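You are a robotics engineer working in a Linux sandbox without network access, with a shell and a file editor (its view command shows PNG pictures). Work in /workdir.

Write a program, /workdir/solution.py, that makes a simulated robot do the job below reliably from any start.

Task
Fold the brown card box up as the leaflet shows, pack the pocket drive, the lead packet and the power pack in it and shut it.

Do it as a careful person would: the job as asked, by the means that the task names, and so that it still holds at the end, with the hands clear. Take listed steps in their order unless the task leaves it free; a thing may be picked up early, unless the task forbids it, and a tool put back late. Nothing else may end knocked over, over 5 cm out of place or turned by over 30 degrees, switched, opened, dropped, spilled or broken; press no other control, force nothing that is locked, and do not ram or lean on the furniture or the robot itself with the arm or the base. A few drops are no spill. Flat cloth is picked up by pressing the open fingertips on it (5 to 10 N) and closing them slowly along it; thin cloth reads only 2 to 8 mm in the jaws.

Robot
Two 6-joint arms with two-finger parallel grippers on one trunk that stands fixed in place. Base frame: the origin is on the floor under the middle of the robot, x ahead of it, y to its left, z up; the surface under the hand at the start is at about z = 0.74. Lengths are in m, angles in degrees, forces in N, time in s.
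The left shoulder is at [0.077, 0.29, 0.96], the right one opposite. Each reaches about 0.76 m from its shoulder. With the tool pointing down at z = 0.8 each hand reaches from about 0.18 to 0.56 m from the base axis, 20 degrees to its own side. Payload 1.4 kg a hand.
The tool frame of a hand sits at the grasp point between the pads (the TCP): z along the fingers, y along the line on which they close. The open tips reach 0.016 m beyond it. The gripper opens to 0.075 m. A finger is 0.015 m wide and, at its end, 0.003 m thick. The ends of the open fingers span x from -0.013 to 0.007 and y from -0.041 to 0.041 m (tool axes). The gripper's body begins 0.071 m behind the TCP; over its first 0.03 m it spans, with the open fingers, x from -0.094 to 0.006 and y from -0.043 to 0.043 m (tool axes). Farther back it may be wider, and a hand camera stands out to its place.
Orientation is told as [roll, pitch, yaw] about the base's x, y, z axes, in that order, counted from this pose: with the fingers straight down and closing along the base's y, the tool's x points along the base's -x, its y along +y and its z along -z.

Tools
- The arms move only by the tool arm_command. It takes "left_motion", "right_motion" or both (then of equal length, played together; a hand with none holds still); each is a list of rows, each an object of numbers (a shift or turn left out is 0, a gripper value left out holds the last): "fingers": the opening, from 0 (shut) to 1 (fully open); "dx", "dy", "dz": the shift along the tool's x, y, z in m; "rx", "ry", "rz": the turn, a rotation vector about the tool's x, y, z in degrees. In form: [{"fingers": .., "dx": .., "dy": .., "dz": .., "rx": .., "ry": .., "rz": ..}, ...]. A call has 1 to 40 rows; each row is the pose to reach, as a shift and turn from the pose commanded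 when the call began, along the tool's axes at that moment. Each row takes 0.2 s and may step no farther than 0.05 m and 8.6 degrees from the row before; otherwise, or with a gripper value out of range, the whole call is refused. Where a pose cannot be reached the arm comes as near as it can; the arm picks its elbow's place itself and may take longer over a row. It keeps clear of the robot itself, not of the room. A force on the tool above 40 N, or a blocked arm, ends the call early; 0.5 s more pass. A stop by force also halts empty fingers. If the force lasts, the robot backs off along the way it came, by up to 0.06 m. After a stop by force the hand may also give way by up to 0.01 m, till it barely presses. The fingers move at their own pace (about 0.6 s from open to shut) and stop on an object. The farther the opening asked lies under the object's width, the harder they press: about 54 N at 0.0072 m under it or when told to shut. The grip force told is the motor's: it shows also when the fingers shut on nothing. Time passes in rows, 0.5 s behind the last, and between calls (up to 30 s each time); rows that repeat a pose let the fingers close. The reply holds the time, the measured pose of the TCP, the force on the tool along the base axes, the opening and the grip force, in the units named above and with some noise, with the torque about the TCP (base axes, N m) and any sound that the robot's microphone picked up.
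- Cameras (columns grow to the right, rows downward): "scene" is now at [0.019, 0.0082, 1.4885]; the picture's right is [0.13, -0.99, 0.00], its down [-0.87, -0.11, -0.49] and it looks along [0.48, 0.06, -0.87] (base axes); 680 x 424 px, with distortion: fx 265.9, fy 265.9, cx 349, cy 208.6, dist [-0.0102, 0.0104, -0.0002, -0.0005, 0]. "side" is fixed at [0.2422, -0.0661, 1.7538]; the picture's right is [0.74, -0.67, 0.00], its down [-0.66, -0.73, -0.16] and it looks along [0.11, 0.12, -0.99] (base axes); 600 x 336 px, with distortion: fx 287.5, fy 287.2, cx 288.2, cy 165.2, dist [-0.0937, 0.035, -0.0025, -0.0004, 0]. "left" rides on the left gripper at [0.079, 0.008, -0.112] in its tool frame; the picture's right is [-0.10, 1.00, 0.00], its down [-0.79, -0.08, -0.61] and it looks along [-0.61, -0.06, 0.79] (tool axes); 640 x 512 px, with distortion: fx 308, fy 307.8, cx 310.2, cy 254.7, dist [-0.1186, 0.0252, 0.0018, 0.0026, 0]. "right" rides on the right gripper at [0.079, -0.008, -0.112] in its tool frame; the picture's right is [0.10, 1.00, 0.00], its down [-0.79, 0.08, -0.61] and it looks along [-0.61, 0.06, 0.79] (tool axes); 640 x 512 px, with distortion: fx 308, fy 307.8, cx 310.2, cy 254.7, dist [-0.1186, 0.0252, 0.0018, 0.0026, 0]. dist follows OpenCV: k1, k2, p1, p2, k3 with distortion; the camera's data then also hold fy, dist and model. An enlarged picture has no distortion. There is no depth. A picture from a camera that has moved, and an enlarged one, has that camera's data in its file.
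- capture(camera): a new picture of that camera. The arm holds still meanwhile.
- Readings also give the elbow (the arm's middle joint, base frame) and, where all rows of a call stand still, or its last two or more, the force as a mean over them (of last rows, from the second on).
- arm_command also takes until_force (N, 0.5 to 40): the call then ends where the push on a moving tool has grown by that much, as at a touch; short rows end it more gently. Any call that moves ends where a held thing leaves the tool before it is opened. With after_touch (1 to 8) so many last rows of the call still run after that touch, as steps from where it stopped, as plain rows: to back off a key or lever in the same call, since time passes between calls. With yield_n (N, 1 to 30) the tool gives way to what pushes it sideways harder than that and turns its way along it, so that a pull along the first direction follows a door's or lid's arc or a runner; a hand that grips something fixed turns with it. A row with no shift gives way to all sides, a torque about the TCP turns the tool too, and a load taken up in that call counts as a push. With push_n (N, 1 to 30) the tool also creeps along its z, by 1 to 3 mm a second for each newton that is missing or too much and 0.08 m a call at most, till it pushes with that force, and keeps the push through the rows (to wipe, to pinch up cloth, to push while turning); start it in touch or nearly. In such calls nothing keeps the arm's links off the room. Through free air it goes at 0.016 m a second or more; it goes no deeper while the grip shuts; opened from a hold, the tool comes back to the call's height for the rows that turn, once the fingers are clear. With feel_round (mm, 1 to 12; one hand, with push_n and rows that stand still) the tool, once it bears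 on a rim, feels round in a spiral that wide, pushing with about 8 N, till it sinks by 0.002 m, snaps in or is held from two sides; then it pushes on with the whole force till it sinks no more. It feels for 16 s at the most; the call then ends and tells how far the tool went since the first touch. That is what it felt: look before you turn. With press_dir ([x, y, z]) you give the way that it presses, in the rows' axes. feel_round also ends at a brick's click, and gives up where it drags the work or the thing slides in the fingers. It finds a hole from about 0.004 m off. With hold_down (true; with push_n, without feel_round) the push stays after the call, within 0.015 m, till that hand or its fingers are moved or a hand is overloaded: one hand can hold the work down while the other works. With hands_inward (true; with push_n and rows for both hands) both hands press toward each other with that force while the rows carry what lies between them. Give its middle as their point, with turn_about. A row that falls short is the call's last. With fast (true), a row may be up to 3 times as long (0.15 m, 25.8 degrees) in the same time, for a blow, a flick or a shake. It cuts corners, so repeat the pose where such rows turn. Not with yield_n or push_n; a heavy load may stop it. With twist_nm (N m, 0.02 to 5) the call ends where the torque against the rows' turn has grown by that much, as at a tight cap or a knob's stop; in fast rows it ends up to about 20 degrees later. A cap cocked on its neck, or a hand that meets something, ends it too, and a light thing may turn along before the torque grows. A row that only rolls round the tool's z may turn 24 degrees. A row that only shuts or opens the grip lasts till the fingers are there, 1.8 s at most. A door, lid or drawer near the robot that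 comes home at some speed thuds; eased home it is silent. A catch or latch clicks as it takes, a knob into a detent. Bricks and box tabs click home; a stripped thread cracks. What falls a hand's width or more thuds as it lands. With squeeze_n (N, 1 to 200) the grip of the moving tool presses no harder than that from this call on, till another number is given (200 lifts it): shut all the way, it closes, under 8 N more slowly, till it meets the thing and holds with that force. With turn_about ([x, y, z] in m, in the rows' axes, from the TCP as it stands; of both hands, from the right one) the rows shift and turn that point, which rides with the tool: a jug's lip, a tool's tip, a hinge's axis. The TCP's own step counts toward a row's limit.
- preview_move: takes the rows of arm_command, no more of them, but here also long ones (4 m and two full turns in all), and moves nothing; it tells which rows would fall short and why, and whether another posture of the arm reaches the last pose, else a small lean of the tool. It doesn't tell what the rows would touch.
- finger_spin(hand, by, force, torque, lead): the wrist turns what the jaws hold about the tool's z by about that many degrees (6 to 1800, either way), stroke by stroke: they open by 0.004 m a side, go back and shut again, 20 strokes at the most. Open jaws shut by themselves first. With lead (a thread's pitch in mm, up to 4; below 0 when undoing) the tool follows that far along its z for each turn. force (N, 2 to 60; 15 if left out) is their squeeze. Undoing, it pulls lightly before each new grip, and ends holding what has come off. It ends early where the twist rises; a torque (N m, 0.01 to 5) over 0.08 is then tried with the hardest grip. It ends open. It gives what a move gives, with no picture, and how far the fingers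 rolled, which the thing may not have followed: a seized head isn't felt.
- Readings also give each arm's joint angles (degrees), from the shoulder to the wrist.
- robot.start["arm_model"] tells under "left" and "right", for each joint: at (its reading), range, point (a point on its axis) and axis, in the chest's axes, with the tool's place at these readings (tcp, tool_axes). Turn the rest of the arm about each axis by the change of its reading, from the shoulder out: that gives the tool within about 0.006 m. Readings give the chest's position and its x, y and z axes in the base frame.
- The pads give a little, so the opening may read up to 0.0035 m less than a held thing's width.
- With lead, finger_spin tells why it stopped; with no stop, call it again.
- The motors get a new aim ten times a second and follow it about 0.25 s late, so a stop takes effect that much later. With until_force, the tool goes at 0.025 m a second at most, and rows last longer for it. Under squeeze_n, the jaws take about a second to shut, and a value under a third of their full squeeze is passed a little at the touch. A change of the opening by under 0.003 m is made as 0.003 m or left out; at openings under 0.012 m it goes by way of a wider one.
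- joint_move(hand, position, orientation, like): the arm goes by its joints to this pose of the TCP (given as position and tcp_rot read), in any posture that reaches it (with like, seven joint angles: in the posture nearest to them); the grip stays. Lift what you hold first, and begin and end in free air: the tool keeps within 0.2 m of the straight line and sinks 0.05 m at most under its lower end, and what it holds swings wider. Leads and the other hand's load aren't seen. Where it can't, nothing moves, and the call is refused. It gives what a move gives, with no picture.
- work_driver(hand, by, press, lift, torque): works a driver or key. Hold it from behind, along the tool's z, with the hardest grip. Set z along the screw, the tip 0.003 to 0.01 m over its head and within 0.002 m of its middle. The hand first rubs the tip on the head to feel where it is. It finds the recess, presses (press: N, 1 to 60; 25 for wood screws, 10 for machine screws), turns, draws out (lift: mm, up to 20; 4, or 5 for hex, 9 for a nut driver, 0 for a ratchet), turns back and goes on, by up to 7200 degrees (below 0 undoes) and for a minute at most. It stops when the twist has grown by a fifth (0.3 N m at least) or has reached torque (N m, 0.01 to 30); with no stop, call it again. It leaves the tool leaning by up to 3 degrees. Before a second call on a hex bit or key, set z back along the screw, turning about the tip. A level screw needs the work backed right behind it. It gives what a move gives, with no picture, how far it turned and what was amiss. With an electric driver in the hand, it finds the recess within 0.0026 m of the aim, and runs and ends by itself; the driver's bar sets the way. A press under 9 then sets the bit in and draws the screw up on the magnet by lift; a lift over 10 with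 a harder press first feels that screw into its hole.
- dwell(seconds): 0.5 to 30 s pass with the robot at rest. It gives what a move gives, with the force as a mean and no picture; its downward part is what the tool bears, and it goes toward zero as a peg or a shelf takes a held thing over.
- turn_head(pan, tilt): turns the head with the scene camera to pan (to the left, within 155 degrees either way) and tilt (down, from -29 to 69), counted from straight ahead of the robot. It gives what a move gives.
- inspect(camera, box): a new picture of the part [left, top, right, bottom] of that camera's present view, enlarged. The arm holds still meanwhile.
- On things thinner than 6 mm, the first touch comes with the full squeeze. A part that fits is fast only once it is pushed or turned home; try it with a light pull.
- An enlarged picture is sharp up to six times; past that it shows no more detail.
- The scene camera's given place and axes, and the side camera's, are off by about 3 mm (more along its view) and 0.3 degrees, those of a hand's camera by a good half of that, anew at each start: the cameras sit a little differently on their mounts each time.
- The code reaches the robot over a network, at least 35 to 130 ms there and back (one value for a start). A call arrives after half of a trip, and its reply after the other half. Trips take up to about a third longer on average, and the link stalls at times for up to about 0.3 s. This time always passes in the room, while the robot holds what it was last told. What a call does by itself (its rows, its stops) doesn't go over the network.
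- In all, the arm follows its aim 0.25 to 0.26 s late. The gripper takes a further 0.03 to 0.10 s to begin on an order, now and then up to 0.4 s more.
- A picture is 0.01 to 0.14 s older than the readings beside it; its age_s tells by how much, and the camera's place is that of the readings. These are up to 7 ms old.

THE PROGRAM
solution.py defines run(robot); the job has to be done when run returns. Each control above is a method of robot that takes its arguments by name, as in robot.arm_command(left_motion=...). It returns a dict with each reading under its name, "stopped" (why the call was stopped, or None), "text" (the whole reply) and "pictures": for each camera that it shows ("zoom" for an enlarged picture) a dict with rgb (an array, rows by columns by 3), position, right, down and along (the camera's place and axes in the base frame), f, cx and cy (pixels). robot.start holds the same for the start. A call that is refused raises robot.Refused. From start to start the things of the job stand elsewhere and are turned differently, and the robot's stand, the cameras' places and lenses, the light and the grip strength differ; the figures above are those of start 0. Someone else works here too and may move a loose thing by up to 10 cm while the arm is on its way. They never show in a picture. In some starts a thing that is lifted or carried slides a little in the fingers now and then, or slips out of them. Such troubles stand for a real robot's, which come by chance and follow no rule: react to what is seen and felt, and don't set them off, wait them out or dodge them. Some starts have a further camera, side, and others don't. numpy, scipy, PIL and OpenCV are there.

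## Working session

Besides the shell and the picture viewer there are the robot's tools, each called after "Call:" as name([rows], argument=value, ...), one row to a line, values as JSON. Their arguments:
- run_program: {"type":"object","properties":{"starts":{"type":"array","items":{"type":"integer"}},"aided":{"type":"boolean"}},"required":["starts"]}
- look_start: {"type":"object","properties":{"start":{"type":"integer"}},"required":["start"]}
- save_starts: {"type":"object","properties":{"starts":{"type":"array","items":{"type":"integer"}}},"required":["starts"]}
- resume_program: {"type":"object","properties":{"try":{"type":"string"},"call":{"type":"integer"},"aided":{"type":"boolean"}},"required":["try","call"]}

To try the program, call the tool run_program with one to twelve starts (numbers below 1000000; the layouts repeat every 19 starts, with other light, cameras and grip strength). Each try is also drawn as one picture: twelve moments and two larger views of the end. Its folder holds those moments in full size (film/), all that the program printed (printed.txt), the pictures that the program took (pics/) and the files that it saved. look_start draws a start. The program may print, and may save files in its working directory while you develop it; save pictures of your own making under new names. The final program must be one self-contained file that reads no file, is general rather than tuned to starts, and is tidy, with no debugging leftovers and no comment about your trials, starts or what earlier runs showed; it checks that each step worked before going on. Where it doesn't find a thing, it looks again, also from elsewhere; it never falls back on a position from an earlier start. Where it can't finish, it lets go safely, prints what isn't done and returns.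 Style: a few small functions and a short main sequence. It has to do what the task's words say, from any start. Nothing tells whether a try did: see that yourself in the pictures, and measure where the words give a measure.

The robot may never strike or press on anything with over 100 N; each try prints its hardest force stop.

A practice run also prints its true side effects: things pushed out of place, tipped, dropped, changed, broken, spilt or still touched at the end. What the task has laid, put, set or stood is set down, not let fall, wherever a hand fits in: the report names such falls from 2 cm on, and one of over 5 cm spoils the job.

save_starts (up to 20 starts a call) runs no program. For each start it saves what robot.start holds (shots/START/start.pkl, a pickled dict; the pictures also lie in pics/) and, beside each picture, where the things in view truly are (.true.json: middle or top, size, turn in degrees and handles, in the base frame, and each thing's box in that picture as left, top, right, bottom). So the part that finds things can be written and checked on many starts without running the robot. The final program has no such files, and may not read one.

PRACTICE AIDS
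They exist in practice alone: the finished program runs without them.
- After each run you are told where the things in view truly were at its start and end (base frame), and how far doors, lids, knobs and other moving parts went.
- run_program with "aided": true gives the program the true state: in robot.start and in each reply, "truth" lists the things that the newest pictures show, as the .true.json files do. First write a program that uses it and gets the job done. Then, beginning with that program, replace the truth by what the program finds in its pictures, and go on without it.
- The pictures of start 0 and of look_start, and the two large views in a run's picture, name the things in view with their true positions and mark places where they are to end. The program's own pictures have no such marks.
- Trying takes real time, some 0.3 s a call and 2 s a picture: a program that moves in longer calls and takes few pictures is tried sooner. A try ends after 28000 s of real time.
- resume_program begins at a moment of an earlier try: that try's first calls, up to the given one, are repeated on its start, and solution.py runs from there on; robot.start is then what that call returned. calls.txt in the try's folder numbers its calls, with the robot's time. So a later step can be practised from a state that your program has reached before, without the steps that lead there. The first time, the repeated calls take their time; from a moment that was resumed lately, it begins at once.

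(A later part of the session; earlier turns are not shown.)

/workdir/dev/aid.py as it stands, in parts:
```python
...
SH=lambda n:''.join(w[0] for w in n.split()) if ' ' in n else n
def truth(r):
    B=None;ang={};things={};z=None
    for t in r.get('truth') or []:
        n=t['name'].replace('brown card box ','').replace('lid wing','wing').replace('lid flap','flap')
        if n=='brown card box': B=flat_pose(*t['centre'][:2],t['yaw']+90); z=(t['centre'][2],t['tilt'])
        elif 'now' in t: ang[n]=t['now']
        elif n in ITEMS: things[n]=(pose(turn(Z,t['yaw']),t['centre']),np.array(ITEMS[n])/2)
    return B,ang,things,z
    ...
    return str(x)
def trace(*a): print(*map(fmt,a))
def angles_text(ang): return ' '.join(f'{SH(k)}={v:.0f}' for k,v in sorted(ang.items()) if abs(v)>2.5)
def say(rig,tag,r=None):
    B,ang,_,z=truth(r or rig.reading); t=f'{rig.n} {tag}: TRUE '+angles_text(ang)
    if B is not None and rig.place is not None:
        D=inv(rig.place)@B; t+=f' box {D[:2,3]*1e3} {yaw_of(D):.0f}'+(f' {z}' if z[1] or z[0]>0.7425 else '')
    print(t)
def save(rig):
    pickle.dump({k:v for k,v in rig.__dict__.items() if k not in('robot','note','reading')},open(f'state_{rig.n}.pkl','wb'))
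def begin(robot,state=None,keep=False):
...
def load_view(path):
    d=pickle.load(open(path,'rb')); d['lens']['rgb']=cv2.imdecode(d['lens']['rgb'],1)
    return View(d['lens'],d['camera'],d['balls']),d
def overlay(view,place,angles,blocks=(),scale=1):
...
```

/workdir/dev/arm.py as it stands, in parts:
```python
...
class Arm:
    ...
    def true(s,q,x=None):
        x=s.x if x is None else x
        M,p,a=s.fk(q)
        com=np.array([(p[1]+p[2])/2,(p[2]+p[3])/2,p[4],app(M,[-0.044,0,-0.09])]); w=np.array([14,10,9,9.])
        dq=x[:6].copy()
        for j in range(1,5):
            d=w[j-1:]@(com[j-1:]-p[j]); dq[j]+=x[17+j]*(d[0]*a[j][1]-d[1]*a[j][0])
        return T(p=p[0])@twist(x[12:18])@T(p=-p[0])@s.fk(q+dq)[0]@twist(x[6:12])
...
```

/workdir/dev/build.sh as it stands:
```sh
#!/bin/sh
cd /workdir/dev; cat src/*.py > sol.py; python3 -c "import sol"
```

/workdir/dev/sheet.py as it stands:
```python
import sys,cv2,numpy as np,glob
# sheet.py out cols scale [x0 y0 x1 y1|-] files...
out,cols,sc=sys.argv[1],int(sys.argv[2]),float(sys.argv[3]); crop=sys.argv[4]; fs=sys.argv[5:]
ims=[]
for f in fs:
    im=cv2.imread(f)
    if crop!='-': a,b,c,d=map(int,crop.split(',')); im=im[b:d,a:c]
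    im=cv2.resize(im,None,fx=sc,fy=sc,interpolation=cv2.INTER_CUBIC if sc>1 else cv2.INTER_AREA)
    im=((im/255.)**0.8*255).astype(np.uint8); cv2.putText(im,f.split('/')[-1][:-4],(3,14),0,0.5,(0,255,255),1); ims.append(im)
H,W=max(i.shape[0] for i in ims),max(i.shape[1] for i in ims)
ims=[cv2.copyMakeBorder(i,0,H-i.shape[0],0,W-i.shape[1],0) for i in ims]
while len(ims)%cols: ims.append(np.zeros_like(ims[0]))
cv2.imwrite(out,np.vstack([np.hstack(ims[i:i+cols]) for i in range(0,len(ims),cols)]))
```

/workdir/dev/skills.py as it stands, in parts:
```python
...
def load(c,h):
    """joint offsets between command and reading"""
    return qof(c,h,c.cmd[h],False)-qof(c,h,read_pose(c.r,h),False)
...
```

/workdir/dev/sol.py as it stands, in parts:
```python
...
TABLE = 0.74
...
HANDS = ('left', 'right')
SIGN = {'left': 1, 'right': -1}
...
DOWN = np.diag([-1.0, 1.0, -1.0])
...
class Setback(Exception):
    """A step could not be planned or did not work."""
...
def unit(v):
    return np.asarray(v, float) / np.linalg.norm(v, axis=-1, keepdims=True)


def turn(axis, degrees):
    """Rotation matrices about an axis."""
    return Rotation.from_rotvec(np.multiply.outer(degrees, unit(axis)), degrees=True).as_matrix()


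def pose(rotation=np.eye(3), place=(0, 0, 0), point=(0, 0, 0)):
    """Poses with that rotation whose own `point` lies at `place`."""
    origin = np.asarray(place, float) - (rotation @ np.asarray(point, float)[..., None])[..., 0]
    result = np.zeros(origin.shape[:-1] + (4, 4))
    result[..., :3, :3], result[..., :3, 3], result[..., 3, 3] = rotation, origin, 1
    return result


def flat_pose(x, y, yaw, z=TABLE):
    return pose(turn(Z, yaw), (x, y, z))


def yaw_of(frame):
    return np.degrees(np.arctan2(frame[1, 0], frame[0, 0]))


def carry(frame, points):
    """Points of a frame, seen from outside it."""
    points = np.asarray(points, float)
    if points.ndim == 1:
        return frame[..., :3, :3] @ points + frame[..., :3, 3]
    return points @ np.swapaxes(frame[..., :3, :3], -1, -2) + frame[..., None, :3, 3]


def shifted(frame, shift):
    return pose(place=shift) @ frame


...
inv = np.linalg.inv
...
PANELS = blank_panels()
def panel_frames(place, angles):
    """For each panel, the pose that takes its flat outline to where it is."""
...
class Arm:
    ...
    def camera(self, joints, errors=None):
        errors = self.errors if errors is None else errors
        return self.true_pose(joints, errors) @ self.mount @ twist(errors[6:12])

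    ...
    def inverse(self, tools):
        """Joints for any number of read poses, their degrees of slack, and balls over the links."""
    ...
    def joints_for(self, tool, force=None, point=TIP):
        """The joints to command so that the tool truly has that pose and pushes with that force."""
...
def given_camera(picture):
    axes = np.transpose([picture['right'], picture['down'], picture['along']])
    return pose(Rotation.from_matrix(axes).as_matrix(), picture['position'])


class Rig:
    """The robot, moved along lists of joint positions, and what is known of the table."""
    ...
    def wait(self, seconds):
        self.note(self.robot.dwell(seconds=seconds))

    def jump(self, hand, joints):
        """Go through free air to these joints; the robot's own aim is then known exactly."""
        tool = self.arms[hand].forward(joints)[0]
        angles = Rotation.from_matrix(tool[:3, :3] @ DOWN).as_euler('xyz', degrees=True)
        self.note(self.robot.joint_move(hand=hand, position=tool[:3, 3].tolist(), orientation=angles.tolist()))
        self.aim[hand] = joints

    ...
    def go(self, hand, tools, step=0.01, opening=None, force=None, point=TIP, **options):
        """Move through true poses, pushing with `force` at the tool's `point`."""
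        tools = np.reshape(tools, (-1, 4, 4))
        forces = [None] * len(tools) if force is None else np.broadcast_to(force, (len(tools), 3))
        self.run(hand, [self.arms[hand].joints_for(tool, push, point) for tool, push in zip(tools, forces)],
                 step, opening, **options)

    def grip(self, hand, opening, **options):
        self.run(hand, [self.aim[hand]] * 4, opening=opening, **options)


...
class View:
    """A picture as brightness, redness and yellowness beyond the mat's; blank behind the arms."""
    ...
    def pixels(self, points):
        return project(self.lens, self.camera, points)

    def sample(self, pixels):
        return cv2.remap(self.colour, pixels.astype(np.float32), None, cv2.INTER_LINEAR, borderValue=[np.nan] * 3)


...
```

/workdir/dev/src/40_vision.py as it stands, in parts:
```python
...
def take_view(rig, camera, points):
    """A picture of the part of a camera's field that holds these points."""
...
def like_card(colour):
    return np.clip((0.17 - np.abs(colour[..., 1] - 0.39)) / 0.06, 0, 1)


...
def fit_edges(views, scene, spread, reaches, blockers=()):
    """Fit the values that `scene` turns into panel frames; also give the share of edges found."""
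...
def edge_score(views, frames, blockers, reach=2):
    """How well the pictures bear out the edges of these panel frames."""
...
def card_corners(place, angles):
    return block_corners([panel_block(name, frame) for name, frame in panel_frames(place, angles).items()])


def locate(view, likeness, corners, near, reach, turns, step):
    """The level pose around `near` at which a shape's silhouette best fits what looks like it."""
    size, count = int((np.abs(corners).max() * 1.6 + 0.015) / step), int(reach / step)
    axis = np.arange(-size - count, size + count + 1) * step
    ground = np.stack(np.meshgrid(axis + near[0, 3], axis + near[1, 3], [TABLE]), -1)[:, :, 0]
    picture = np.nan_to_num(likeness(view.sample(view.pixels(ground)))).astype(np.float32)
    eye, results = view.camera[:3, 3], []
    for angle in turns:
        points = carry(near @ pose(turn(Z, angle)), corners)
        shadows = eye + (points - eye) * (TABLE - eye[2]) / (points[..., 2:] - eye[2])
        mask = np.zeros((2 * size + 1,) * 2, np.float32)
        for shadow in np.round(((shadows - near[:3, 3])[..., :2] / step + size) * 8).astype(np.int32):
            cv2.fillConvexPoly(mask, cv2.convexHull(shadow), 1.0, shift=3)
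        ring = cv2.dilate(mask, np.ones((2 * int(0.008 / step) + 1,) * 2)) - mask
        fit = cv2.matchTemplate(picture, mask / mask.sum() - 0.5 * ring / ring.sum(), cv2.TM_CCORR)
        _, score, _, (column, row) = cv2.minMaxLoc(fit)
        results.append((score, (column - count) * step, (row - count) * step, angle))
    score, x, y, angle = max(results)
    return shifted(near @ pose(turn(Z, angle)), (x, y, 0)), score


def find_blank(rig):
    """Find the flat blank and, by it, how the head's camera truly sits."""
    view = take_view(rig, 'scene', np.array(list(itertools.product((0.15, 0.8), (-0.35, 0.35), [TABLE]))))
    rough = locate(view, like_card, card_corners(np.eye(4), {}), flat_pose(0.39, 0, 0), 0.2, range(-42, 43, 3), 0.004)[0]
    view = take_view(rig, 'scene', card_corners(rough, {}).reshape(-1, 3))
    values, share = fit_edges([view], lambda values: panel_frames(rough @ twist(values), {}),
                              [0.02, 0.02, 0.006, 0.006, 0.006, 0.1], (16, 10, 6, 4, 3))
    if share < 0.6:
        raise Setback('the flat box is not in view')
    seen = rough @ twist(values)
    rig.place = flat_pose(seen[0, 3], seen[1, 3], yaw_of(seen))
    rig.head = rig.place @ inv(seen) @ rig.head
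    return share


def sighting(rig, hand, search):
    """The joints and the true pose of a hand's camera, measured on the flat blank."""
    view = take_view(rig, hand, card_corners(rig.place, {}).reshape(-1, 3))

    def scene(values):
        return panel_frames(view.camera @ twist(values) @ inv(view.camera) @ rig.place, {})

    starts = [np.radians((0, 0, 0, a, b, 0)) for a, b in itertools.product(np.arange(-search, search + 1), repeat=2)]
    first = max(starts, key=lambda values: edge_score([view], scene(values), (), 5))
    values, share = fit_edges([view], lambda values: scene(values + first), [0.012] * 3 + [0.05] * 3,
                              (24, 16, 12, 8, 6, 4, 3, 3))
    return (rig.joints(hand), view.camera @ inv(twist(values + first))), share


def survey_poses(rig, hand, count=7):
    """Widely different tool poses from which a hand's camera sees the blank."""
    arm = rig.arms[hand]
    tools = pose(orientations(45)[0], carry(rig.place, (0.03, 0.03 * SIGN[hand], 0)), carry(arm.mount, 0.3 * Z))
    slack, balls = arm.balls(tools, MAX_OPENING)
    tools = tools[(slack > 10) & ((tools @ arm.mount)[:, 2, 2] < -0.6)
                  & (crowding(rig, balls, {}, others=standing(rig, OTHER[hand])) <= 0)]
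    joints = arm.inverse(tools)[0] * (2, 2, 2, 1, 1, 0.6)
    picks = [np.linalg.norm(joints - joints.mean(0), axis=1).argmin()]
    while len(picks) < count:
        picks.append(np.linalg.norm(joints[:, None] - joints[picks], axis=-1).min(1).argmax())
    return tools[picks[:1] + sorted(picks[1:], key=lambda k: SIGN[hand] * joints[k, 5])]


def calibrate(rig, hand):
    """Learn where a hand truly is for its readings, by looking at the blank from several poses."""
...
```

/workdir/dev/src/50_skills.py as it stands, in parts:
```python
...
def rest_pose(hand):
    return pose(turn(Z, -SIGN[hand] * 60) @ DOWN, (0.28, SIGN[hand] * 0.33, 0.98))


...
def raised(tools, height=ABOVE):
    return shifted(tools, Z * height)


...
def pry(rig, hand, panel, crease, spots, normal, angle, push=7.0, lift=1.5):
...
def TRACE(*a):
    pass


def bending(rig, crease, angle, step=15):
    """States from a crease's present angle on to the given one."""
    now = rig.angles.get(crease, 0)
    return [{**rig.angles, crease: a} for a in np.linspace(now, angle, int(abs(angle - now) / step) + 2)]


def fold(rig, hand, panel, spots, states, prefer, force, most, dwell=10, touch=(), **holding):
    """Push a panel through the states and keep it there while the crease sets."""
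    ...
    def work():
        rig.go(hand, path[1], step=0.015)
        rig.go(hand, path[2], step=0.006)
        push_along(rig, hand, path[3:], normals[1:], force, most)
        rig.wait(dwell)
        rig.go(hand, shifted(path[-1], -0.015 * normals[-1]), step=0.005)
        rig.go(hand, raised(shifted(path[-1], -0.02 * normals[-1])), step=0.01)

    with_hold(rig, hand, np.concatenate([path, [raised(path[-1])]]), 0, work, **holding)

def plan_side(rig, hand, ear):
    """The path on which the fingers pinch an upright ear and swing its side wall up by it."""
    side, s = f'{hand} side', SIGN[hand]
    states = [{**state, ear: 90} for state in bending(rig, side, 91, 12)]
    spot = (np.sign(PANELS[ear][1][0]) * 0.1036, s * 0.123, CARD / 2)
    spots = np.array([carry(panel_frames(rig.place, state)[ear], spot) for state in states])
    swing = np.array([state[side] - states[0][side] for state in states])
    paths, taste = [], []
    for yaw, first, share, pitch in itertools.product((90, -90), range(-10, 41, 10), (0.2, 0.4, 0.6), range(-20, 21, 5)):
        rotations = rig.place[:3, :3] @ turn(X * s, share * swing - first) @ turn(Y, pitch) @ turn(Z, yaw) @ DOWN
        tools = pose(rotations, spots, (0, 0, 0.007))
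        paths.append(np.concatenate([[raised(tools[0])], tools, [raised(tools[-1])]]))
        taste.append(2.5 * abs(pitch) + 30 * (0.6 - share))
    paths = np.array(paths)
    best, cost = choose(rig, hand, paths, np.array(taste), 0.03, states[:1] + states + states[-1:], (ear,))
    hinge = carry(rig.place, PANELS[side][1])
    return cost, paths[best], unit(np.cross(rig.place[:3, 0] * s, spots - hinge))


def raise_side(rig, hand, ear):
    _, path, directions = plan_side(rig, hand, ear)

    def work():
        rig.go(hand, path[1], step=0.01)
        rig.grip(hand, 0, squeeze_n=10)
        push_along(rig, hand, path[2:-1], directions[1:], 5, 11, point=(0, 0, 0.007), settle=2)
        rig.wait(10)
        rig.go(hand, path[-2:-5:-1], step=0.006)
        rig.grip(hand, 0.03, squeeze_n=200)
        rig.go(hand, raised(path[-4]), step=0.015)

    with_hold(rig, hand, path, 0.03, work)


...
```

Call:
run_program(starts=[0], aided=true)

```text
start 0: the program ran to its end; ended at 61 s after 42 calls; force stops 0; side effects: none; picture: runs/020_start0/film.png
truly, at the start (base frame, m): brown card box middle [0.368, 0.021, 0.741], turned -106.0 degrees; pocket drive middle [0.368, -0.213, 0.748], turned 147.0 degrees; brown card box inside top [0.37, 0.02, 0.743], turned -106.0 degrees; lead packet middle [0.513, -0.221, 0.751], turned 63.0 degrees; power pack middle [0.315, 0.229, 0.753], turned -51.0 degrees; brown card box left front ear middle [0.307, 0.161, 0.741], turned to -0.0 degrees (shut 90.0, open 0.0); brown card box front wall middle [0.276, 0.047, 0.741], turned to -0.0 degrees (shut 90.0, open 0.0); brown card box wall top middle [0.252, 0.054, 0.741], turned to -0.0 degrees (shut 90.0, open 0.0); brown card box left side middle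 [0.401, 0.134, 0.741], turned to 0.0 degrees (shut 90.0, open 0.0); brown card box inner wall middle [0.229, 0.061, 0.741], turned to 0.0 degrees (shut 90.0, open 0.0); brown card box right side middle [0.336, -0.093, 0.741], turned to 0.0 degrees (shut 90.0, open 0.0); brown card box right back ear middle [0.427, -0.119, 0.741], turned to 0.0 degrees (shut 90.0, open 0.0); brown card box right front ear middle [0.242, -0.065, 0.741], turned to -0.0 degrees (shut 90.0, open 0.0); brown card box left back ear middle [0.492, 0.108, 0.741], turned to 0.0 degrees (shut 90.0, open 0.0); brown card box right lid wing middle [0.52, -0.135, 0.741], turned to 0.0 degrees (shut 90.0, open 0.0); brown card box back wall middle [0.46, -0.006, 0.741], turned to -0.0 degrees (shut 90.0, open 0.0)
truly, at the end (base frame, m): brown card box middle [0.368, 0.021, 0.741], turned -106.0 degrees; pocket drive middle [0.368, -0.213, 0.748], turned 147.0 degrees; brown card box inside top [0.37, 0.02, 0.743], turned -106.0 degrees; lead packet middle [0.513, -0.221, 0.751], turned 63.0 degrees; power pack middle [0.315, 0.229, 0.753], turned -51.0 degrees; blue usb plug middle [0.25, 0.328, 0.744], turned -90.0 degrees; red usb plug middle [0.25, 0.37, 0.744], turned -90.0 degrees; blue usb lead middle [0.405, 0.315, 0.743]; red usb lead middle [0.405, 0.357, 0.743]; usb hub middle [0.323, 0.5, 0.764], turned -90.0 degrees; brown card box left front ear middle [0.307, 0.161, 0.741], turned to -0.0 degrees (shut 90.0, open 0.0); drive bank middle [0.462, 0.5, 0.785], turned -90.0 degrees; brown card box left side middle [0.401, 0.134, 0.741], turned to 0.0 degrees (shut 90.0, open 0.0); brown card box right side middle [0.336, -0.093, 0.741], turned to 0.0 degrees (shut 90.0, open 0.0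); brown card box right back ear middle [0.427, -0.119, 0.741], turned to 0.0 degrees (shut 90.0, open 0.0); brown card box right front ear middle [0.242, -0.065, 0.741], turned to -0.0 degrees (shut 90.0, open 0.0)
truly, parts that move: brown card box left front ear turns from 90 (shut) to 0 (open) degrees: -0 at the start, -0 to -0 on the way, -0 at the end; brown card box front wall turns from 90 (shut) to 0 (open) degrees: -0 at the start, -0 to -0 on the way, -0 at the end; brown card box wall top turns from 90 (shut) to 0 (open) degrees: -0 at the start, -0 to -0 on the way, -0 at the end; brown card box left side turns from 90 (shut) to 0 (open) degrees: 0 at the start, 0 to 0 on the way, 0 at the end; brown card box inner wall turns from 90 (shut) to 0 (open) degrees: 0 at the start, 0 to 0 on the way, 0 at the end; brown card box right side turns from 90 (shut) to 0 (open) degrees: 0 at the start, 0 to 0 on the way, 0 at the end; brown card box right back ear turns from 90 (shut) to 0 (open) degrees: 0 at the start, 0 to 0 on the way, 0 at the end; brown card box right front ear turns from 90 (shut) to 0 (open) degrees: -0 at the start, -0 to -0 on the way, -0 at the end
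0.9892086330935251
4 blank: TRUE  box [ 1.4 -0.6] -0
sight 0.99 [ -9.2  -3.7  -6.6 -31.5 -46.5  35. ]
sight 0.98 [-3.7 -1.   4.3 -4.2 -3.4 -6.1]
sight 0.98 [ -0.7  -0.6   2.5  -0.1 -13.2  -1. ]
sight 0.99 [ 0.7 -3.  -0.5  3.  -0.9  0.7]
sight 1.00 [-0.3 -2.6  0.7  8.7  0.6  2.6]
sight 0.98 [ 0.7  0.4 -0.6  4.9 -1.6  2.9]
sight 0.95 [ 0.9 -0.2 -0.2  4.6  1.9  1.3]
misfits [1.4 0.8 1.2 1.3 1.  1.  0.8] [ -3.9  10.3   8.7 -75.2  -1.4  28.7   1.    0.5   0.4  -0.1   2.4   0.9 -15.5   0.9   4.6   3.   -5.1   1.4  -0.1   0.1   3.2  13.5]
sight 0.99 [  2.7  -2.2   4.1 -32.3  30.4 -41.5]
sight 1.00 [-0.8  2.5  0.7 -4.2  8.   1.9]
sight 0.99 [-4.3 -2.  -3.2 -4.2 -0.2  1.4]
sight 1.00 [ 1.   0.3 -0.9  4.  -4.8 -8.4]
sight 1.00 [ 1.6 -1.1 -0.8  7.5 -2.4  5.1]
sight 0.97 [ 0.8 -1.4  0.2  1.3  2.7 -0.4]
sight 1.00 [ 2.  -1.5 -0.4 -0.2  3.4 -6.5]
misfits [1.5 0.8 1.8 1.5 0.9 0.5 1.5] [-1.7 -2.4  7.6 35.2 -3.2 40.6 -1.4  0.2 -2.1 -3.2 -2.1 -0.2 10.4 -0.8 -3.  -1.5 -6.4 -0.6  0.3  0.5  3.   5.8]
real 65.36113476753235
real 69.97766375541687
```

```bash
cd /workdir && cat > /tmp/v.py <<'EOF'
import sys,glob; sys.path.insert(0,'/workdir/dev')
from aid import *
fs=sorted(glob.glob('runs/020_start0/view_*.pkl')); print([f[-8:-4] for f in fs])
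for i,f in enumerate(fs[-6:]):
    v,d=load_view(f); cv2.imwrite(f'/tmp/o{i}.png',overlay(v,d['place'],{}))
EOF
python3 /tmp/v.py; python3 dev/sheet.py /tmp/s.png 3 0.8 - /tmp/o[0-5].png
```

```text
['0003', '0004', '0006', '0008', '0010', '0012', '0014', '0016', '0018', '0022', '0024', '0026', '0028', '0030', '0032', '0034', '0037', '0038', '0039', '0040', '0041', '0042']
```

View /tmp/s.png

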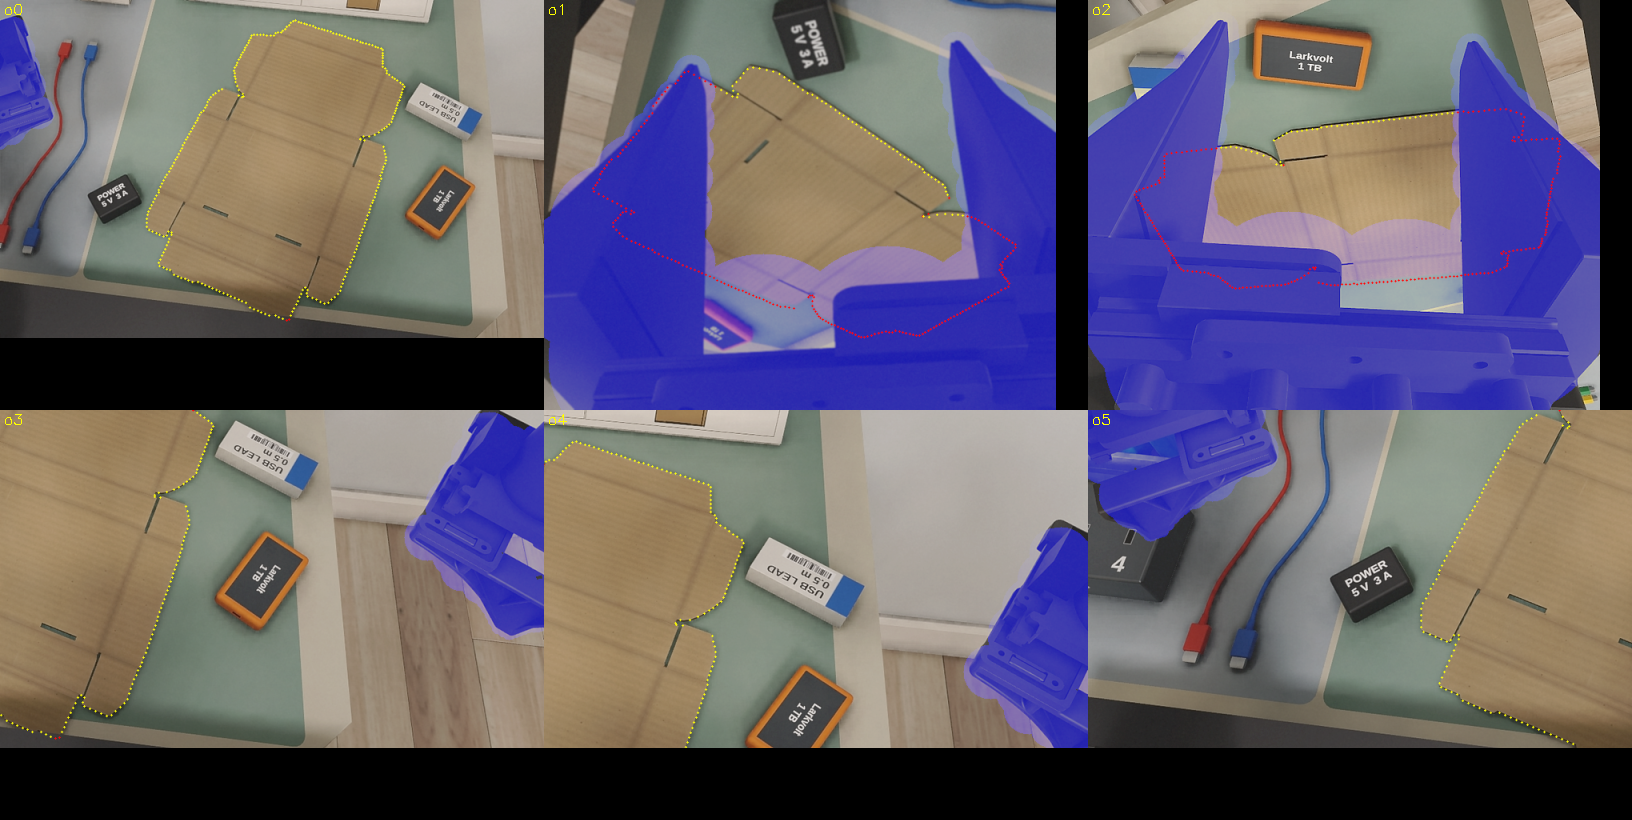

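```bash
cd /workdir && cat > /tmp/v.py <<'EOF'
import sys,glob; sys.path.insert(0,'/workdir/dev')
from aid import *
np.set_printoptions(precision=2)
v,d=load_view('runs/020_start0/view_0041.pkl')
for n,p in dict(white=(232,143),text=(268,165),side=(235,175),end=(213,152),blue=(305,187),table=(325,280),mat=(260,225),shadow=(270,208),card=(100,150),orange=(262,261),label=(280,280),wall=(450,100),leaf=(215,15),floor=(400,290)).items(): print(n,v.sample(np.array([[p]])/0.8)[0,0])
v,d=load_view('runs/020_start0/view_0042.pkl')
for n,p in dict(black=(300,185),side=(280,207),lmat=(170,250),shadow=(262,205),plug=(155,235),hub=(50,170),red=(108,230)).items(): print(n,v.sample(np.array([[p]])/0.8)[0,0])
import json
for s in (8,13,15,16,10):
    st=pickle.load(open(f'/workdir/shots/{s}/start.pkl','rb')); t=json.load(open(f'/workdir/shots/{s}/pics/000_scene.true.json')); t=t if isinstance(t,list) else t['things']
    p=st['pictures']['scene']; v=View(p,given_camera(p),np.zeros((0,4))); th=truth({'truth':t})[2]
    print(s,[ (v.sample(v.pixels(carry(th[n][0],np.array([q])))[None])[0,0]) for n,q in (('lead packet',(0,0,.011)),('lead packet',(0.04,0,.011)),('lead packet',(-0.04,0,.011)),('power pack',(0.0,0,.013)))])
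EOF
python3 /tmp/v.py
```

```text
white [ 0.48  0.16 -0.08]
text [ 0.47  0.16 -0.09]
side [ 0.33  0.17 -0.05]
end [ 0.47  0.16 -0.08]
blue [-0.4  -0.59 -0.73]
table [ 0.35  0.18 -0.01]
mat [ 0.03 -0.   -0.02]
shadow [-0.42 -0.01  0.  ]
card [-0.05  0.34  0.27]
orange [-0.6   0.61  0.47]
label [-0.71  0.09 -0.17]
wall [ 0.34  0.15 -0.09]
leaf [ 0.51  0.17 -0.07]
floor [0.07 0.24 0.05]
black [-1.38  0.11 -0.08]
side [-0.81 -0.05 -0.  ]
lmat [-0.61  0.09 -0.13]
shadow [-1.1   0.06 -0.04]
plug [-0.86 -0.28 -0.76]
hub [-0.59  0.1  -0.11]
red [-0.8   1.33  0.01]
8 [array([ 0.49,  0.17, -0.05], dtype=float32), array([ 0.53,  0.18, -0.05], dtype=float32), array([-0.24, -0.56, -0.6 ], dtype=float32), array([-0.14,  0.15, -0.08], dtype=float32)]
13 [array([ 0.28,  0.15, -0.05], dtype=float32), array([ 0.3 ,  0.14, -0.05], dtype=float32), array([-0.3 , -0.61, -0.58], dtype=float32), array([-0.83,  0.15, -0.1 ], dtype=float32)]
15 [array([-1.04,  0.24, -0.09], dtype=float32), array([-0.76,  0.23, -0.08], dtype=float32), array([-0.88,  0.21, -0.09], dtype=float32), array([-0.91,  0.22, -0.12], dtype=float32)]
16 [array([-1.15,  0.16, -0.08], dtype=float32), array([-1.1 ,  0.15, -0.06], dtype=float32), array([-1.09,  0.14, -0.11], dtype=float32), array([-0.3 ,  0.15, -0.08], dtype=float32)]
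10 [array([-0.89,  0.16, -0.07], dtype=float32), array([ 0.29,  0.16, -0.07], dtype=float32), array([-1.17,  0.15, -0.09], dtype=float32), array([-0.94,  0.18, -0.11], dtype=float32)]
```

```bash
cd /workdir && python3 - <<'EOF'
p='dev/src/40_vision.py'; s=open(p).read()
a=s.index('def locate('); b=s.index('def find_blank')
s=s[:a]+'''def locate(view, parts, near, reach, turns, step):
    """The level pose around `near` at which each part's silhouette stands out most in its likeness."""
    size = int((max(np.linalg.norm(corners, axis=-1).max() for _, corners in parts) * 1.2 + 0.03) / step)
    count, eye, results = int(reach / step), view.camera[:3, 3], []
    axis = np.arange(-size - count, size + count + 1) * step
    ground = np.stack(np.meshgrid(axis + near[0, 3], axis + near[1, 3], [TABLE]), -1)[:, :, 0]
    colours = view.sample(view.pixels(ground))
    pictures = [np.nan_to_num(likeness(colours)).astype(np.float32) for likeness, _ in parts]
    for angle in turns:
        fit = 1
        for picture, (_, corners) in zip(pictures, parts):
            points = carry(near @ pose(turn(Z, angle)), corners)
            shadows = eye + (points - eye) * (TABLE - eye[2]) / (points[..., 2:] - eye[2])
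            mask = np.zeros((2 * size + 1,) * 2, np.float32)
            for shadow in np.round(((shadows - near[:3, 3])[..., :2] / step + size) * 8).astype(np.int32):
                cv2.fillConvexPoly(mask, cv2.convexHull(shadow), 1.0, shift=3)
            ring = cv2.dilate(mask, np.ones((2 * round(0.006 / step) + 1,) * 2)) - mask
            fit = fit * np.maximum(cv2.matchTemplate(picture, mask / mask.sum() - ring / ring.sum(), cv2.TM_CCORR), 0)
        _, score, _, (column, row) = cv2.minMaxLoc(fit)
        results.append((score, (column - count) * step, (row - count) * step, angle))
    score, x, y, angle = max(results)
    return shifted(near @ pose(turn(Z, angle)), (x, y, 0)), score


def ramp(value, none, full):
    return np.clip((value - none) / (full - none), 0, 1)


def like_orange(colour):
    return ramp(colour[..., 1], 0.45, 0.6) * ramp(colour[..., 2], 0.2, 0.35)


def like_blue(colour):
    return ramp(colour[..., 1], -0.15, -0.4) * ramp(colour[..., 2], -0.2, -0.45)


def like_plain(colour):
    return ramp(np.hypot(colour[..., 1] - 0.15, colour[..., 2] + 0.08), 0.2, 0.1)


def like_white(colour):
    return like_plain(colour) * ramp(colour[..., 0], -0.7, 0.4)


def like_black(colour):
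    return np.maximum(like_plain(colour) * 0.4, ramp(colour[..., 0], -0.2, -1.4)) * (1 - like_orange(colour))


def slab(low, high, width, bottom, top):
    return np.array([list(itertools.product((low, high), (-width / 2, width / 2), (bottom, top)))]) / 1000


# Each thing's size, the score from which it counts as seen, and the parts that it is known by.
THINGS = {
    'pocket drive': ((0.098, 0.054, 0.017), 0.05, [(like_orange, slab(-48, 48, 53, 2, 16)),
                                                   (like_plain, slab(-40, 40, 42, 17, 17))]),
    'lead packet': ((0.1, 0.042, 0.022), 0.05, [(like_white, slab(-28, 50, 42, 0, 22)),
                                                (like_blue, slab(-50, -28, 42, 22, 22))]),
    'power pack': ((0.06, 0.042, 0.026), 0.05, [(like_black, slab(-30, 30, 42, 0, 26)),
                                                (like_white, slab(-21, 21, 24, 26, 26))])}


def square(frame, half, height=0.0):
    return frame[:3, 3] + np.array(list(itertools.product((-half, half), (-half, half), (0, height))))


def spot_thing(view, name, near, reach):
    """A thing's pose on its base and its score, searched around a pose."""
    for reach, turns, step in ((reach, range(0, 360, 8), 0.003), (0.012, range(-8, 9, 2), 0.001)):
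        near, score = locate(view, THINGS[name][2], near, reach, turns, step)
    return near, score


'''+s[b:]
s=s.replace("""    return np.clip((0.17 - np.abs(colour[..., 1] - 0.39)) / 0.06, 0, 1)
""","""    return ramp(np.abs(colour[..., 1] - 0.38), 0.17, 0.11) * ramp(colour[..., 2], 0.04, 0.12)
""")
s=s.replace("""    view = take_view(rig, 'scene', np.array(list(itertools.product((0.15, 0.8), (-0.35, 0.35), [TABLE]))))
    rough = locate(view, like_card, card_corners(np.eye(4), {}), flat_pose(0.39, 0, 0), 0.2, range(-42, 43, 3), 0.004)[0]
""","""    ahead = flat_pose(0.42, 0, 0)
    view = take_view(rig, 'scene', square(ahead, 0.33))
    rough = locate(view, [(like_card, card_corners(np.eye(4), {}))], ahead, 0.2, range(-42, 43, 3), 0.003)[0]
""")
s=s.replace("""[0.02, 0.02, 0.006, 0.006, 0.006, 0.1], (16, 10, 6, 4, 3))""","""[0.02, 0.02, 0.006, 0.006, 0.006, 0.1], (16, 10, 6, 4, 3), rig.fixtures[1:])""")
s=s.replace("""    return share

""","""    behind = card_corners(rig.place, {})[..., 0].max() + 0.025
    rig.fixtures.append((pose(place=(behind + 0.5, 0, 1)), np.array([0.5, 1, 1])))
    return share

""",1)
s=s.replace("carry(arm.mount, 0.3 * Z))","carry(arm.mount, (0, -0.09, 0.3)))").replace("((tools @ arm.mount)[:, 2, 2] < -0.6)","((tools @ arm.mount)[:, 2, 2] < -0.4)")
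s=s.replace("""                              (24, 16, 12, 8, 6, 4, 3, 3))""","""                              (24, 16, 12, 8, 6, 4, 3, 3), rig.fixtures[1:2])""")
s+='''

def observe(rig, *creases):
    """Measure where the box is and how far its creases are bent; the named ones may be anywhere."""
    names = list(PANELS)[1:]
    corners = card_corners(rig.place, rig.angles).reshape(-1, 3)
    points = np.concatenate([corners + 0.03 * sense for sense in (1, -1)] + [square(rig.place, 0.1, 0.07)])
    views = [take_view(rig, camera, points) for camera in ('scene',) + HANDS]
    blockers = rig.fixtures[1:2] + list(rig.things.values())

    def changed(values):
        return (rig.place @ flat_pose(*values[:3], 0),
                {name: rig.angles.get(name, 0) + change for name, change in zip(names, values[3:])})

    def refine(bend, reaches):
        values, share = fit_edges(views, lambda values: panel_frames(*changed(values)),
                                  [0.01, 0.01, 3] + [bend] * len(names), reaches, blockers)
        rig.place, rig.angles = changed(values)
        return share

    refine(0.5, (16, 10, 6))
    for crease in creases:
        rig.angles[crease] = max(range(0, 121, 3), key=lambda angle: edge_score(
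            views, panel_frames(rig.place, {**rig.angles, crease: angle}), blockers))
    share = refine(6, (8, 5, 4, 3))
    TRACE('observe', rig, share)
    return share
'''
open(p,'w').write(s)
p='dev/src/50_skills.py'; s=open(p).read()
s=s.replace("pose(turn(Z, -SIGN[hand] * 60) @ DOWN, (0.28, SIGN[hand] * 0.33, 0.98))","pose(turn(Z, -SIGN[hand] * 62) @ turn(Y, -33) @ DOWN, (0.3, SIGN[hand] * 0.28, 1.03))")
open(p,'w').write(s)
p='dev/aid.py'; s=open(p).read()
s=s.replace("def trace(*a): print(*map(fmt,a))","""def trace(*a):
    if a[0]=='observe':
        rig=a[1]; B,ang,_,z=truth(rig.reading); t=f'{rig.n} SEEN {a[2]:.2f} '+angles_text(rig.angles)+f' at {rig.place[:2,3]*1e3} {yaw_of(rig.place):.1f}'
        bad={k:v for k,v in ang.items() if abs(v-rig.angles.get(k,0))>3}
        if bad: t+=' TRUE '+' '.join(f'{SH(k)}={v:.0f}' for k,v in bad.items())
        print(t); save(rig)
    else: print(*map(fmt,a))""")
open(p,'w').write(s)
EOF
dev/build.sh; cat > /tmp/v.py <<'EOF'
import sys,glob; sys.path.insert(0,'/workdir/dev')
from aid import *
import json
v,d=load_view('runs/020_start0/view_0003.pkl'); th=truth(d)[2]
def err(F,T): D=inv(T)@F; return f'{D[:2,3]*1e3} {(yaw_of(D)+90)%180-90:.0f}'
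for n in THINGS:
    t=time.time(); F,sc=spot_thing(v,n,flat_pose(0.42,0,0),0.35); print(n,round(sc,3),err(F,th[n][0]),time.time()-t)
for k,n in zip((40,41,42),th):
    v,d=load_view(f'runs/020_start0/view_00{k}.pkl'); F,sc=spot_thing(v,n,flat_pose(*th[n][0][:2,3],0),0.03); print(n,round(sc,3),err(F,th[n][0]))
rig=Rig(type('R',(),{'start':pickle.load(open('/workdir/shots/0/start.pkl','rb'))}))
for h in HANDS: print(np.degrees(rig.arms[h].inverse(rest_pose(h))[0]))
EOF
python3 /tmp/v.py
```

```text
pocket drive 0.263 [-1.1 -1.9] 1 0.1533191204071045
lead packet 0.487 [ 2.7 -3.1] -3 0.15009784698486328
power pack 0.155 [0.6 0.8] 1 0.13802552223205566
pocket drive 0.281 [ 1.9 -1.1] 1
lead packet 0.615 [0.9 2.7] -1
power pack 0.142 [ 1.1 -3.4] -1
[ -7.3 -14.7 107.   74.8  59.4 -65.7]
[ -7.2 -14.7 107.   74.8  59.4 -65.7]
```

```bash
cd /workdir && cat >> dev/src/40_vision.py <<'EOF'


def find_things(rig, names):
    view = take_view(rig, 'scene', square(rig.place @ pose(place=0.08 * X), 0.34))
    for name in names:
        size, least, _ = THINGS[name]
        frame, score = spot_thing(view, name, rig.place @ pose(place=0.08 * X), 0.36)
        TRACE('thing', name, score, frame[:2, 3] * 1e3, yaw_of(frame))
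        if score < least:
            raise Setback(f'the {name} is not in view')
        rig.things[name] = shifted(frame, Z * size[2] / 2), np.array(size) / 2
EOF
python3 - <<'EOF'
p='dev/src/50_skills.py'; s=open(p).read()
s=s.replace("def plan_side(rig, hand, ear):","def plan_side(rig, hand, ear, angle):").replace("bending(rig, side, 91, 12)","bending(rig, side, angle, 12)")
s=s.replace("""def raise_side(rig, hand, ear):
    _, path, directions = plan_side(rig, hand, ear)""","""def raise_side(rig, hand, ear, angle, dwell):
    _, path, directions = plan_side(rig, hand, ear, angle)""").replace("""        rig.wait(10)
        rig.go(hand, path[-2:-5:-1], step=0.006)
        rig.grip(hand, 0.03, squeeze_n=200)
        rig.go(hand, raised(path[-4]), step=0.015)""","""        rig.wait(dwell)
        rig.go(hand, path[-2:-5:-1], step=0.006)
        rig.grip(hand, 0.03, squeeze_n=200)
        rig.go(hand, raised(path[-4]), step=0.015)""")
open(p,'w').write(s)
EOF
dev/build.sh; cat > solution.py <<'EOF'
import sys; sys.path.insert(0,'/workdir/dev')
from aid import *
def run(robot):
    t0=time.time()
    rig=begin(robot,keep=True)
    for h in HANDS: rig.jump(h,rig.arms[h].joints_for(rest_pose(h)))
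    print(find_blank(rig)); say(rig,'blank'); find_things(rig,THINGS)
    sol.TRACE=lambda *a: a[0]=='sight' or trace(*a)
    for h in HANDS: calibrate(rig,h)
    observe(rig)
    for h in HANDS:
        s=SIGN[h]; ear=f'{h} back ear'; other=f'{h} front ear'
        pry(rig,h,ear,ear,[(0.111,0.1328*s)],(0.46,0.89*s),65); observe(rig,ear)
        if rig.angles[ear]<10: return
        fold(rig,h,ear,[(0.11,0.12*s)],bending(rig,ear,155,20),unit((0.5,0.3*s,1)),1.5,4); observe(rig,ear)
        raise_side(rig,h,ear,60,1); observe(rig,f'{h} side')
        fold(rig,h,other,[(-0.114,0.12*s)],bending(rig,other,155,20),unit((-0.5,0.3*s,1)),1.5,4); observe(rig,other)
        print('real',time.time()-t0); return
EOF
```

```text
(no output)
```

Call:
run_program(starts=[0], aided=true)

```text
start 0: the program ran to its end; ended at 246 s after 138 calls; force stops 0; side effects: none; picture: runs/021_start0/film.png
truly, at the start (base frame, m): brown card box middle [0.368, 0.021, 0.741], turned -106.0 degrees; pocket drive middle [0.368, -0.213, 0.748], turned 147.0 degrees; brown card box inside top [0.37, 0.02, 0.743], turned -106.0 degrees; lead packet middle [0.513, -0.221, 0.751], turned 63.0 degrees; power pack middle [0.315, 0.229, 0.753], turned -51.0 degrees; brown card box left front ear middle [0.307, 0.161, 0.741], turned to -0.0 degrees (shut 90.0, open 0.0); brown card box front wall middle [0.276, 0.047, 0.741], turned to -0.0 degrees (shut 90.0, open 0.0); brown card box wall top middle [0.252, 0.054, 0.741], turned to -0.0 degrees (shut 90.0, open 0.0); brown card box left side middle [0.401, 0.134, 0.741], turned to 0.0 degrees (shut 90.0, open 0.0); brown card box inner wall middle [0.229, 0.061, 0.741], turned to 0.0 degrees (shut 90.0, open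 0.0); brown card box right side middle [0.336, -0.093, 0.741], turned to 0.0 degrees (shut 90.0, open 0.0); brown card box right back ear middle [0.427, -0.119, 0.741], turned to 0.0 degrees (shut 90.0, open 0.0); brown card box right front ear middle [0.242, -0.065, 0.741], turned to -0.0 degrees (shut 90.0, open 0.0); brown card box left back ear middle [0.492, 0.108, 0.741], turned to 0.0 degrees (shut 90.0, open 0.0); brown card box right lid wing middle [0.52, -0.135, 0.741], turned to 0.0 degrees (shut 90.0, open 0.0); brown card box back wall middle [0.46, -0.006, 0.741], turned to -0.0 degrees (shut 90.0, open 0.0)
truly, at the end (base frame, m): brown card box middle [0.368, 0.018, 0.742], turned -107.0 degrees; pocket drive middle [0.368, -0.213, 0.748], turned 147.0 degrees; brown card box inside top [0.369, 0.017, 0.743], turned -107.0 degrees; lead packet middle [0.513, -0.221, 0.751], turned 63.0 degrees; power pack middle [0.315, 0.229, 0.753], turned -51.0 degrees; brown card box left front ear middle [0.332, 0.141, 0.774], turned to 91.3 degrees (shut 90.0, open 0.0); blue usb plug middle [0.25, 0.328, 0.744], turned -90.0 degrees; red usb plug middle [0.25, 0.37, 0.744], turned -90.0 degrees; blue usb lead middle [0.405, 0.315, 0.743]; red usb lead middle [0.405, 0.357, 0.743]; brown card box left side middle [0.402, 0.13, 0.749], turned to 20.6 degrees (shut 90.0, open 0.0); brown card box right side middle [0.333, -0.095, 0.742], turned to 0.0 degrees (shut 90.0, open 0.0); usb hub middle [0.323, 0.5, 0.764], turned -90.0 degrees; brown card box right back ear middle [0.424, -0.123, 0.742], turned to 0.0 degrees (shut 90.0, open 0.0); brown card box left back ear middle [0.467, 0.101, 0.772], turned to 90.5 degrees (shut 90.0, open 0.0); brown card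 box right front ear middle [0.24, -0.066, 0.742], turned to 0.0 degrees (shut 90.0, open 0.0)
truly, parts that move: brown card box left front ear turns from 90 (shut) to 0 (open) degrees: -0 at the start, -0.8 to 152.9 on the way, 91.3 at the end; brown card box front wall turns from 90 (shut) to 0 (open) degrees: -0 at the start, -0 to -0 on the way, 0 at the end; brown card box wall top turns from 90 (shut) to 0 (open) degrees: -0 at the start, -0 to -0 on the way, -0 at the end; brown card box left side turns from 90 (shut) to 0 (open) degrees: 0 at the start, 0 to 48.1 on the way, 20.6 at the end; brown card box inner wall turns from 90 (shut) to 0 (open) degrees: 0 at the start, 0 to 0 on the way, -0 at the end; brown card box right side turns from 90 (shut) to 0 (open) degrees: 0 at the start, 0 to 0 on the way, 0 at the end; brown card box right back ear turns from 90 (shut) to 0 (open) degrees: 0 at the start, 0 to 0 on the way, 0 at the end; brown card box right front ear turns from 90 (shut) to 0 (open) degrees: -0 at the start, -0 to -0 on the way, 0 at the end
1.0
4 blank: TRUE  box [ 1.5 -0.6] -0
thing pocket drive 0.25 [ 366.7 -210. ] -31.9
thing lead packet 0.47 [ 512.7 -217. ] 62.1
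thing power pack 0.16 [313.7 227. ] -49.9
misfits [0.8 1.2 1.1 1.4 1.1 1.2 0.5] [ -1.2   0.2   7.1 -68.5  -1.3  31.4   1.4   0.2  -0.7  -2.6   1.7   0.  -13.8   0.6   2.4   2.9  -8.4   0.4   0.8  -0.2   7.6  11.7]
misfits [1.5 0.7 0.6 1.2 1.  1.5 0.5] [ -1.2   9.3   2.5  38.   -5.5  42.5  -0.9  -0.8  -0.5  -0.1  -1.3   0.1   8.2  -2.9  -2.1   1.5 -14.7  -0.4   0.7  -1.2  10.4  10.5]
40 SEEN 0.99  at [366.4  21.8] -15.9
57 SEEN 0.99 lbe=15 at [366.7  21.7] -15.9
push 0 -2.1 0.43
push 1 5.6 2.1
push 2 6.0 3.4
push 3 -12.2 1.41
push 4 -4.1 0.77
push 5 -1.77 0.46
push 6 0.25 0.52
push 7 -0.58 0.28
push 7 -0.52 0.07
84 SEEN 0.98 lbe=90 at [367.1  21.6] -15.9
push 0 -0.07 5.0
push 1 1.53 5.4
push 2 2.9 6.3
push 3 0.36 6.4
push 4 -0.39 6.3
push 5 -0.36 6.1
push 5 -0.29 6.0
push 5 -0.31 5.9
111 SEEN 0.83 lbe=88 ls=23 at [365.9  18.8] -16.6
push 0 -1.87 0.58
push 1 7.5 2.8
push 2 10.1 4.0
push 3 -13.6 1.33
push 4 -2.6 0.72
push 5 0.84 1.01
push 6 0.46 1.33
push 7 0.38 2.1
push 7 0.09 2.2
138 SEEN 0.96 lbe=89 lfe=92 ls=21 at [365.7  18.6] -16.8
real 369.0942060947418
```

```bash
cd /workdir
python3 - <<'EOF'
L=[l.split() for l in open('/workdir/runs/021_start0/calls.txt') if l[0].isdigit()]
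p=0;o=[]
for l in L:
    t=float(l[1]); o.append(f'{l[0]}{l[3][0]}:{t-p:.1f}'); p=t
print(' '.join(o))
EOF
ls -l --time-style=full-iso runs/021_start0/view_*.pkl | awk '{print substr($7,1,8),substr($9,22,4)}' | tr '\n' ' '
```

```text
1j:1.4 2j:1.2 3i:0.1 4i:0.3 5i:0.1 6a:3.1 7i:0.0 8a:5.5 9i:0.0 10a:2.0 11i:0.1 12a:7.3 13i:0.0 14a:1.7 15i:0.0 16a:3.2 17i:0.1 18a:2.4 19i:0.1 20a:4.6 21j:0.8 22a:2.6 23i:0.1 24a:5.7 25i:0.1 26a:2.9 27i:0.1 28a:2.1 29i:0.1 30a:2.8 31i:0.0 32a:6.4 33i:0.0 34a:1.8 35i:0.1 36a:4.0 37j:0.8 38i:0.1 39i:0.1 40i:0.1 41a:3.5 42a:1.6 43a:2.9 44a:3.1 45a:1.4 46a:1.8 47a:2.8 48a:1.8 49a:2.5 50j:0.8 51a:1.6 52a:1.4 53a:3.1 54j:0.8 55i:0.1 56i:0.1 57i:0.1 58a:4.3 59a:1.6 60a:2.8 61a:2.8 62a:1.5 63a:1.6 64a:0.8 65a:1.3 66a:1.8 67a:1.4 68a:1.0 69a:1.0 70a:0.9 71a:1.2 72a:0.8 73d:10.6 74a:1.4 75a:2.2 76a:2.3 77j:0.8 78a:1.5 79a:1.4 80a:3.6 81j:0.8 82i:0.1 83i:0.1 84i:0.1 85a:3.9 86a:1.6 87a:3.4 88a:4.4 89a:2.3 90a:2.9 91a:1.4 92a:1.2 93a:1.2 94a:1.5 95a:1.1 96a:1.2 97a:0.8 98a:0.8 99d:1.5 100a:2.4 101a:1.6 102a:1.6 103a:4.4 104j:0.7 105a:1.9 106a:1.4 107a:3.2 108j:0.8 109i:0.0 110i:0.1 111i:0.1 112a:6.5 113a:1.5 114a:4.4 115a:2.8 116a:1.6 117a:1.8 118a:1.3 119a:1.8 120a:1.7 121a:1.5 122a:1.0 123a:1.2 124a:1.2 125a:1.1 126a:0.8 127d:10.6 128a:1.4 129a:2.1 130a:2.6 131j:0.8 132a:2.2 133a:1.4 134a:2.7 135j:0.8 136i:0.1 137i:0.1 138i:0.1
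00:23:53 0003 00:23:54 0004 00:23:55 0005 00:24:00 0007 00:24:06 0009 00:24:09 0011 00:24:15 0013 00:24:18 0015 00:24:22 0017 00:24:25 0019 00:24:32 0023 00:24:38 0025 00:24:42 0027 00:24:45 0029 00:24:48 0031 00:24:53 0033 00:24:56 0035 00:25:01 0038 00:25:02 0039 00:25:03 0040 00:25:45 0055 00:25:46 0056 00:25:47 0057 00:27:07 0082 00:27:08 0083 00:27:09 0084 00:28:30 0109 00:28:31 0110 00:28:32 0111 00:29:57 0136 00:29:58 0137 00:29:59 0138 
```

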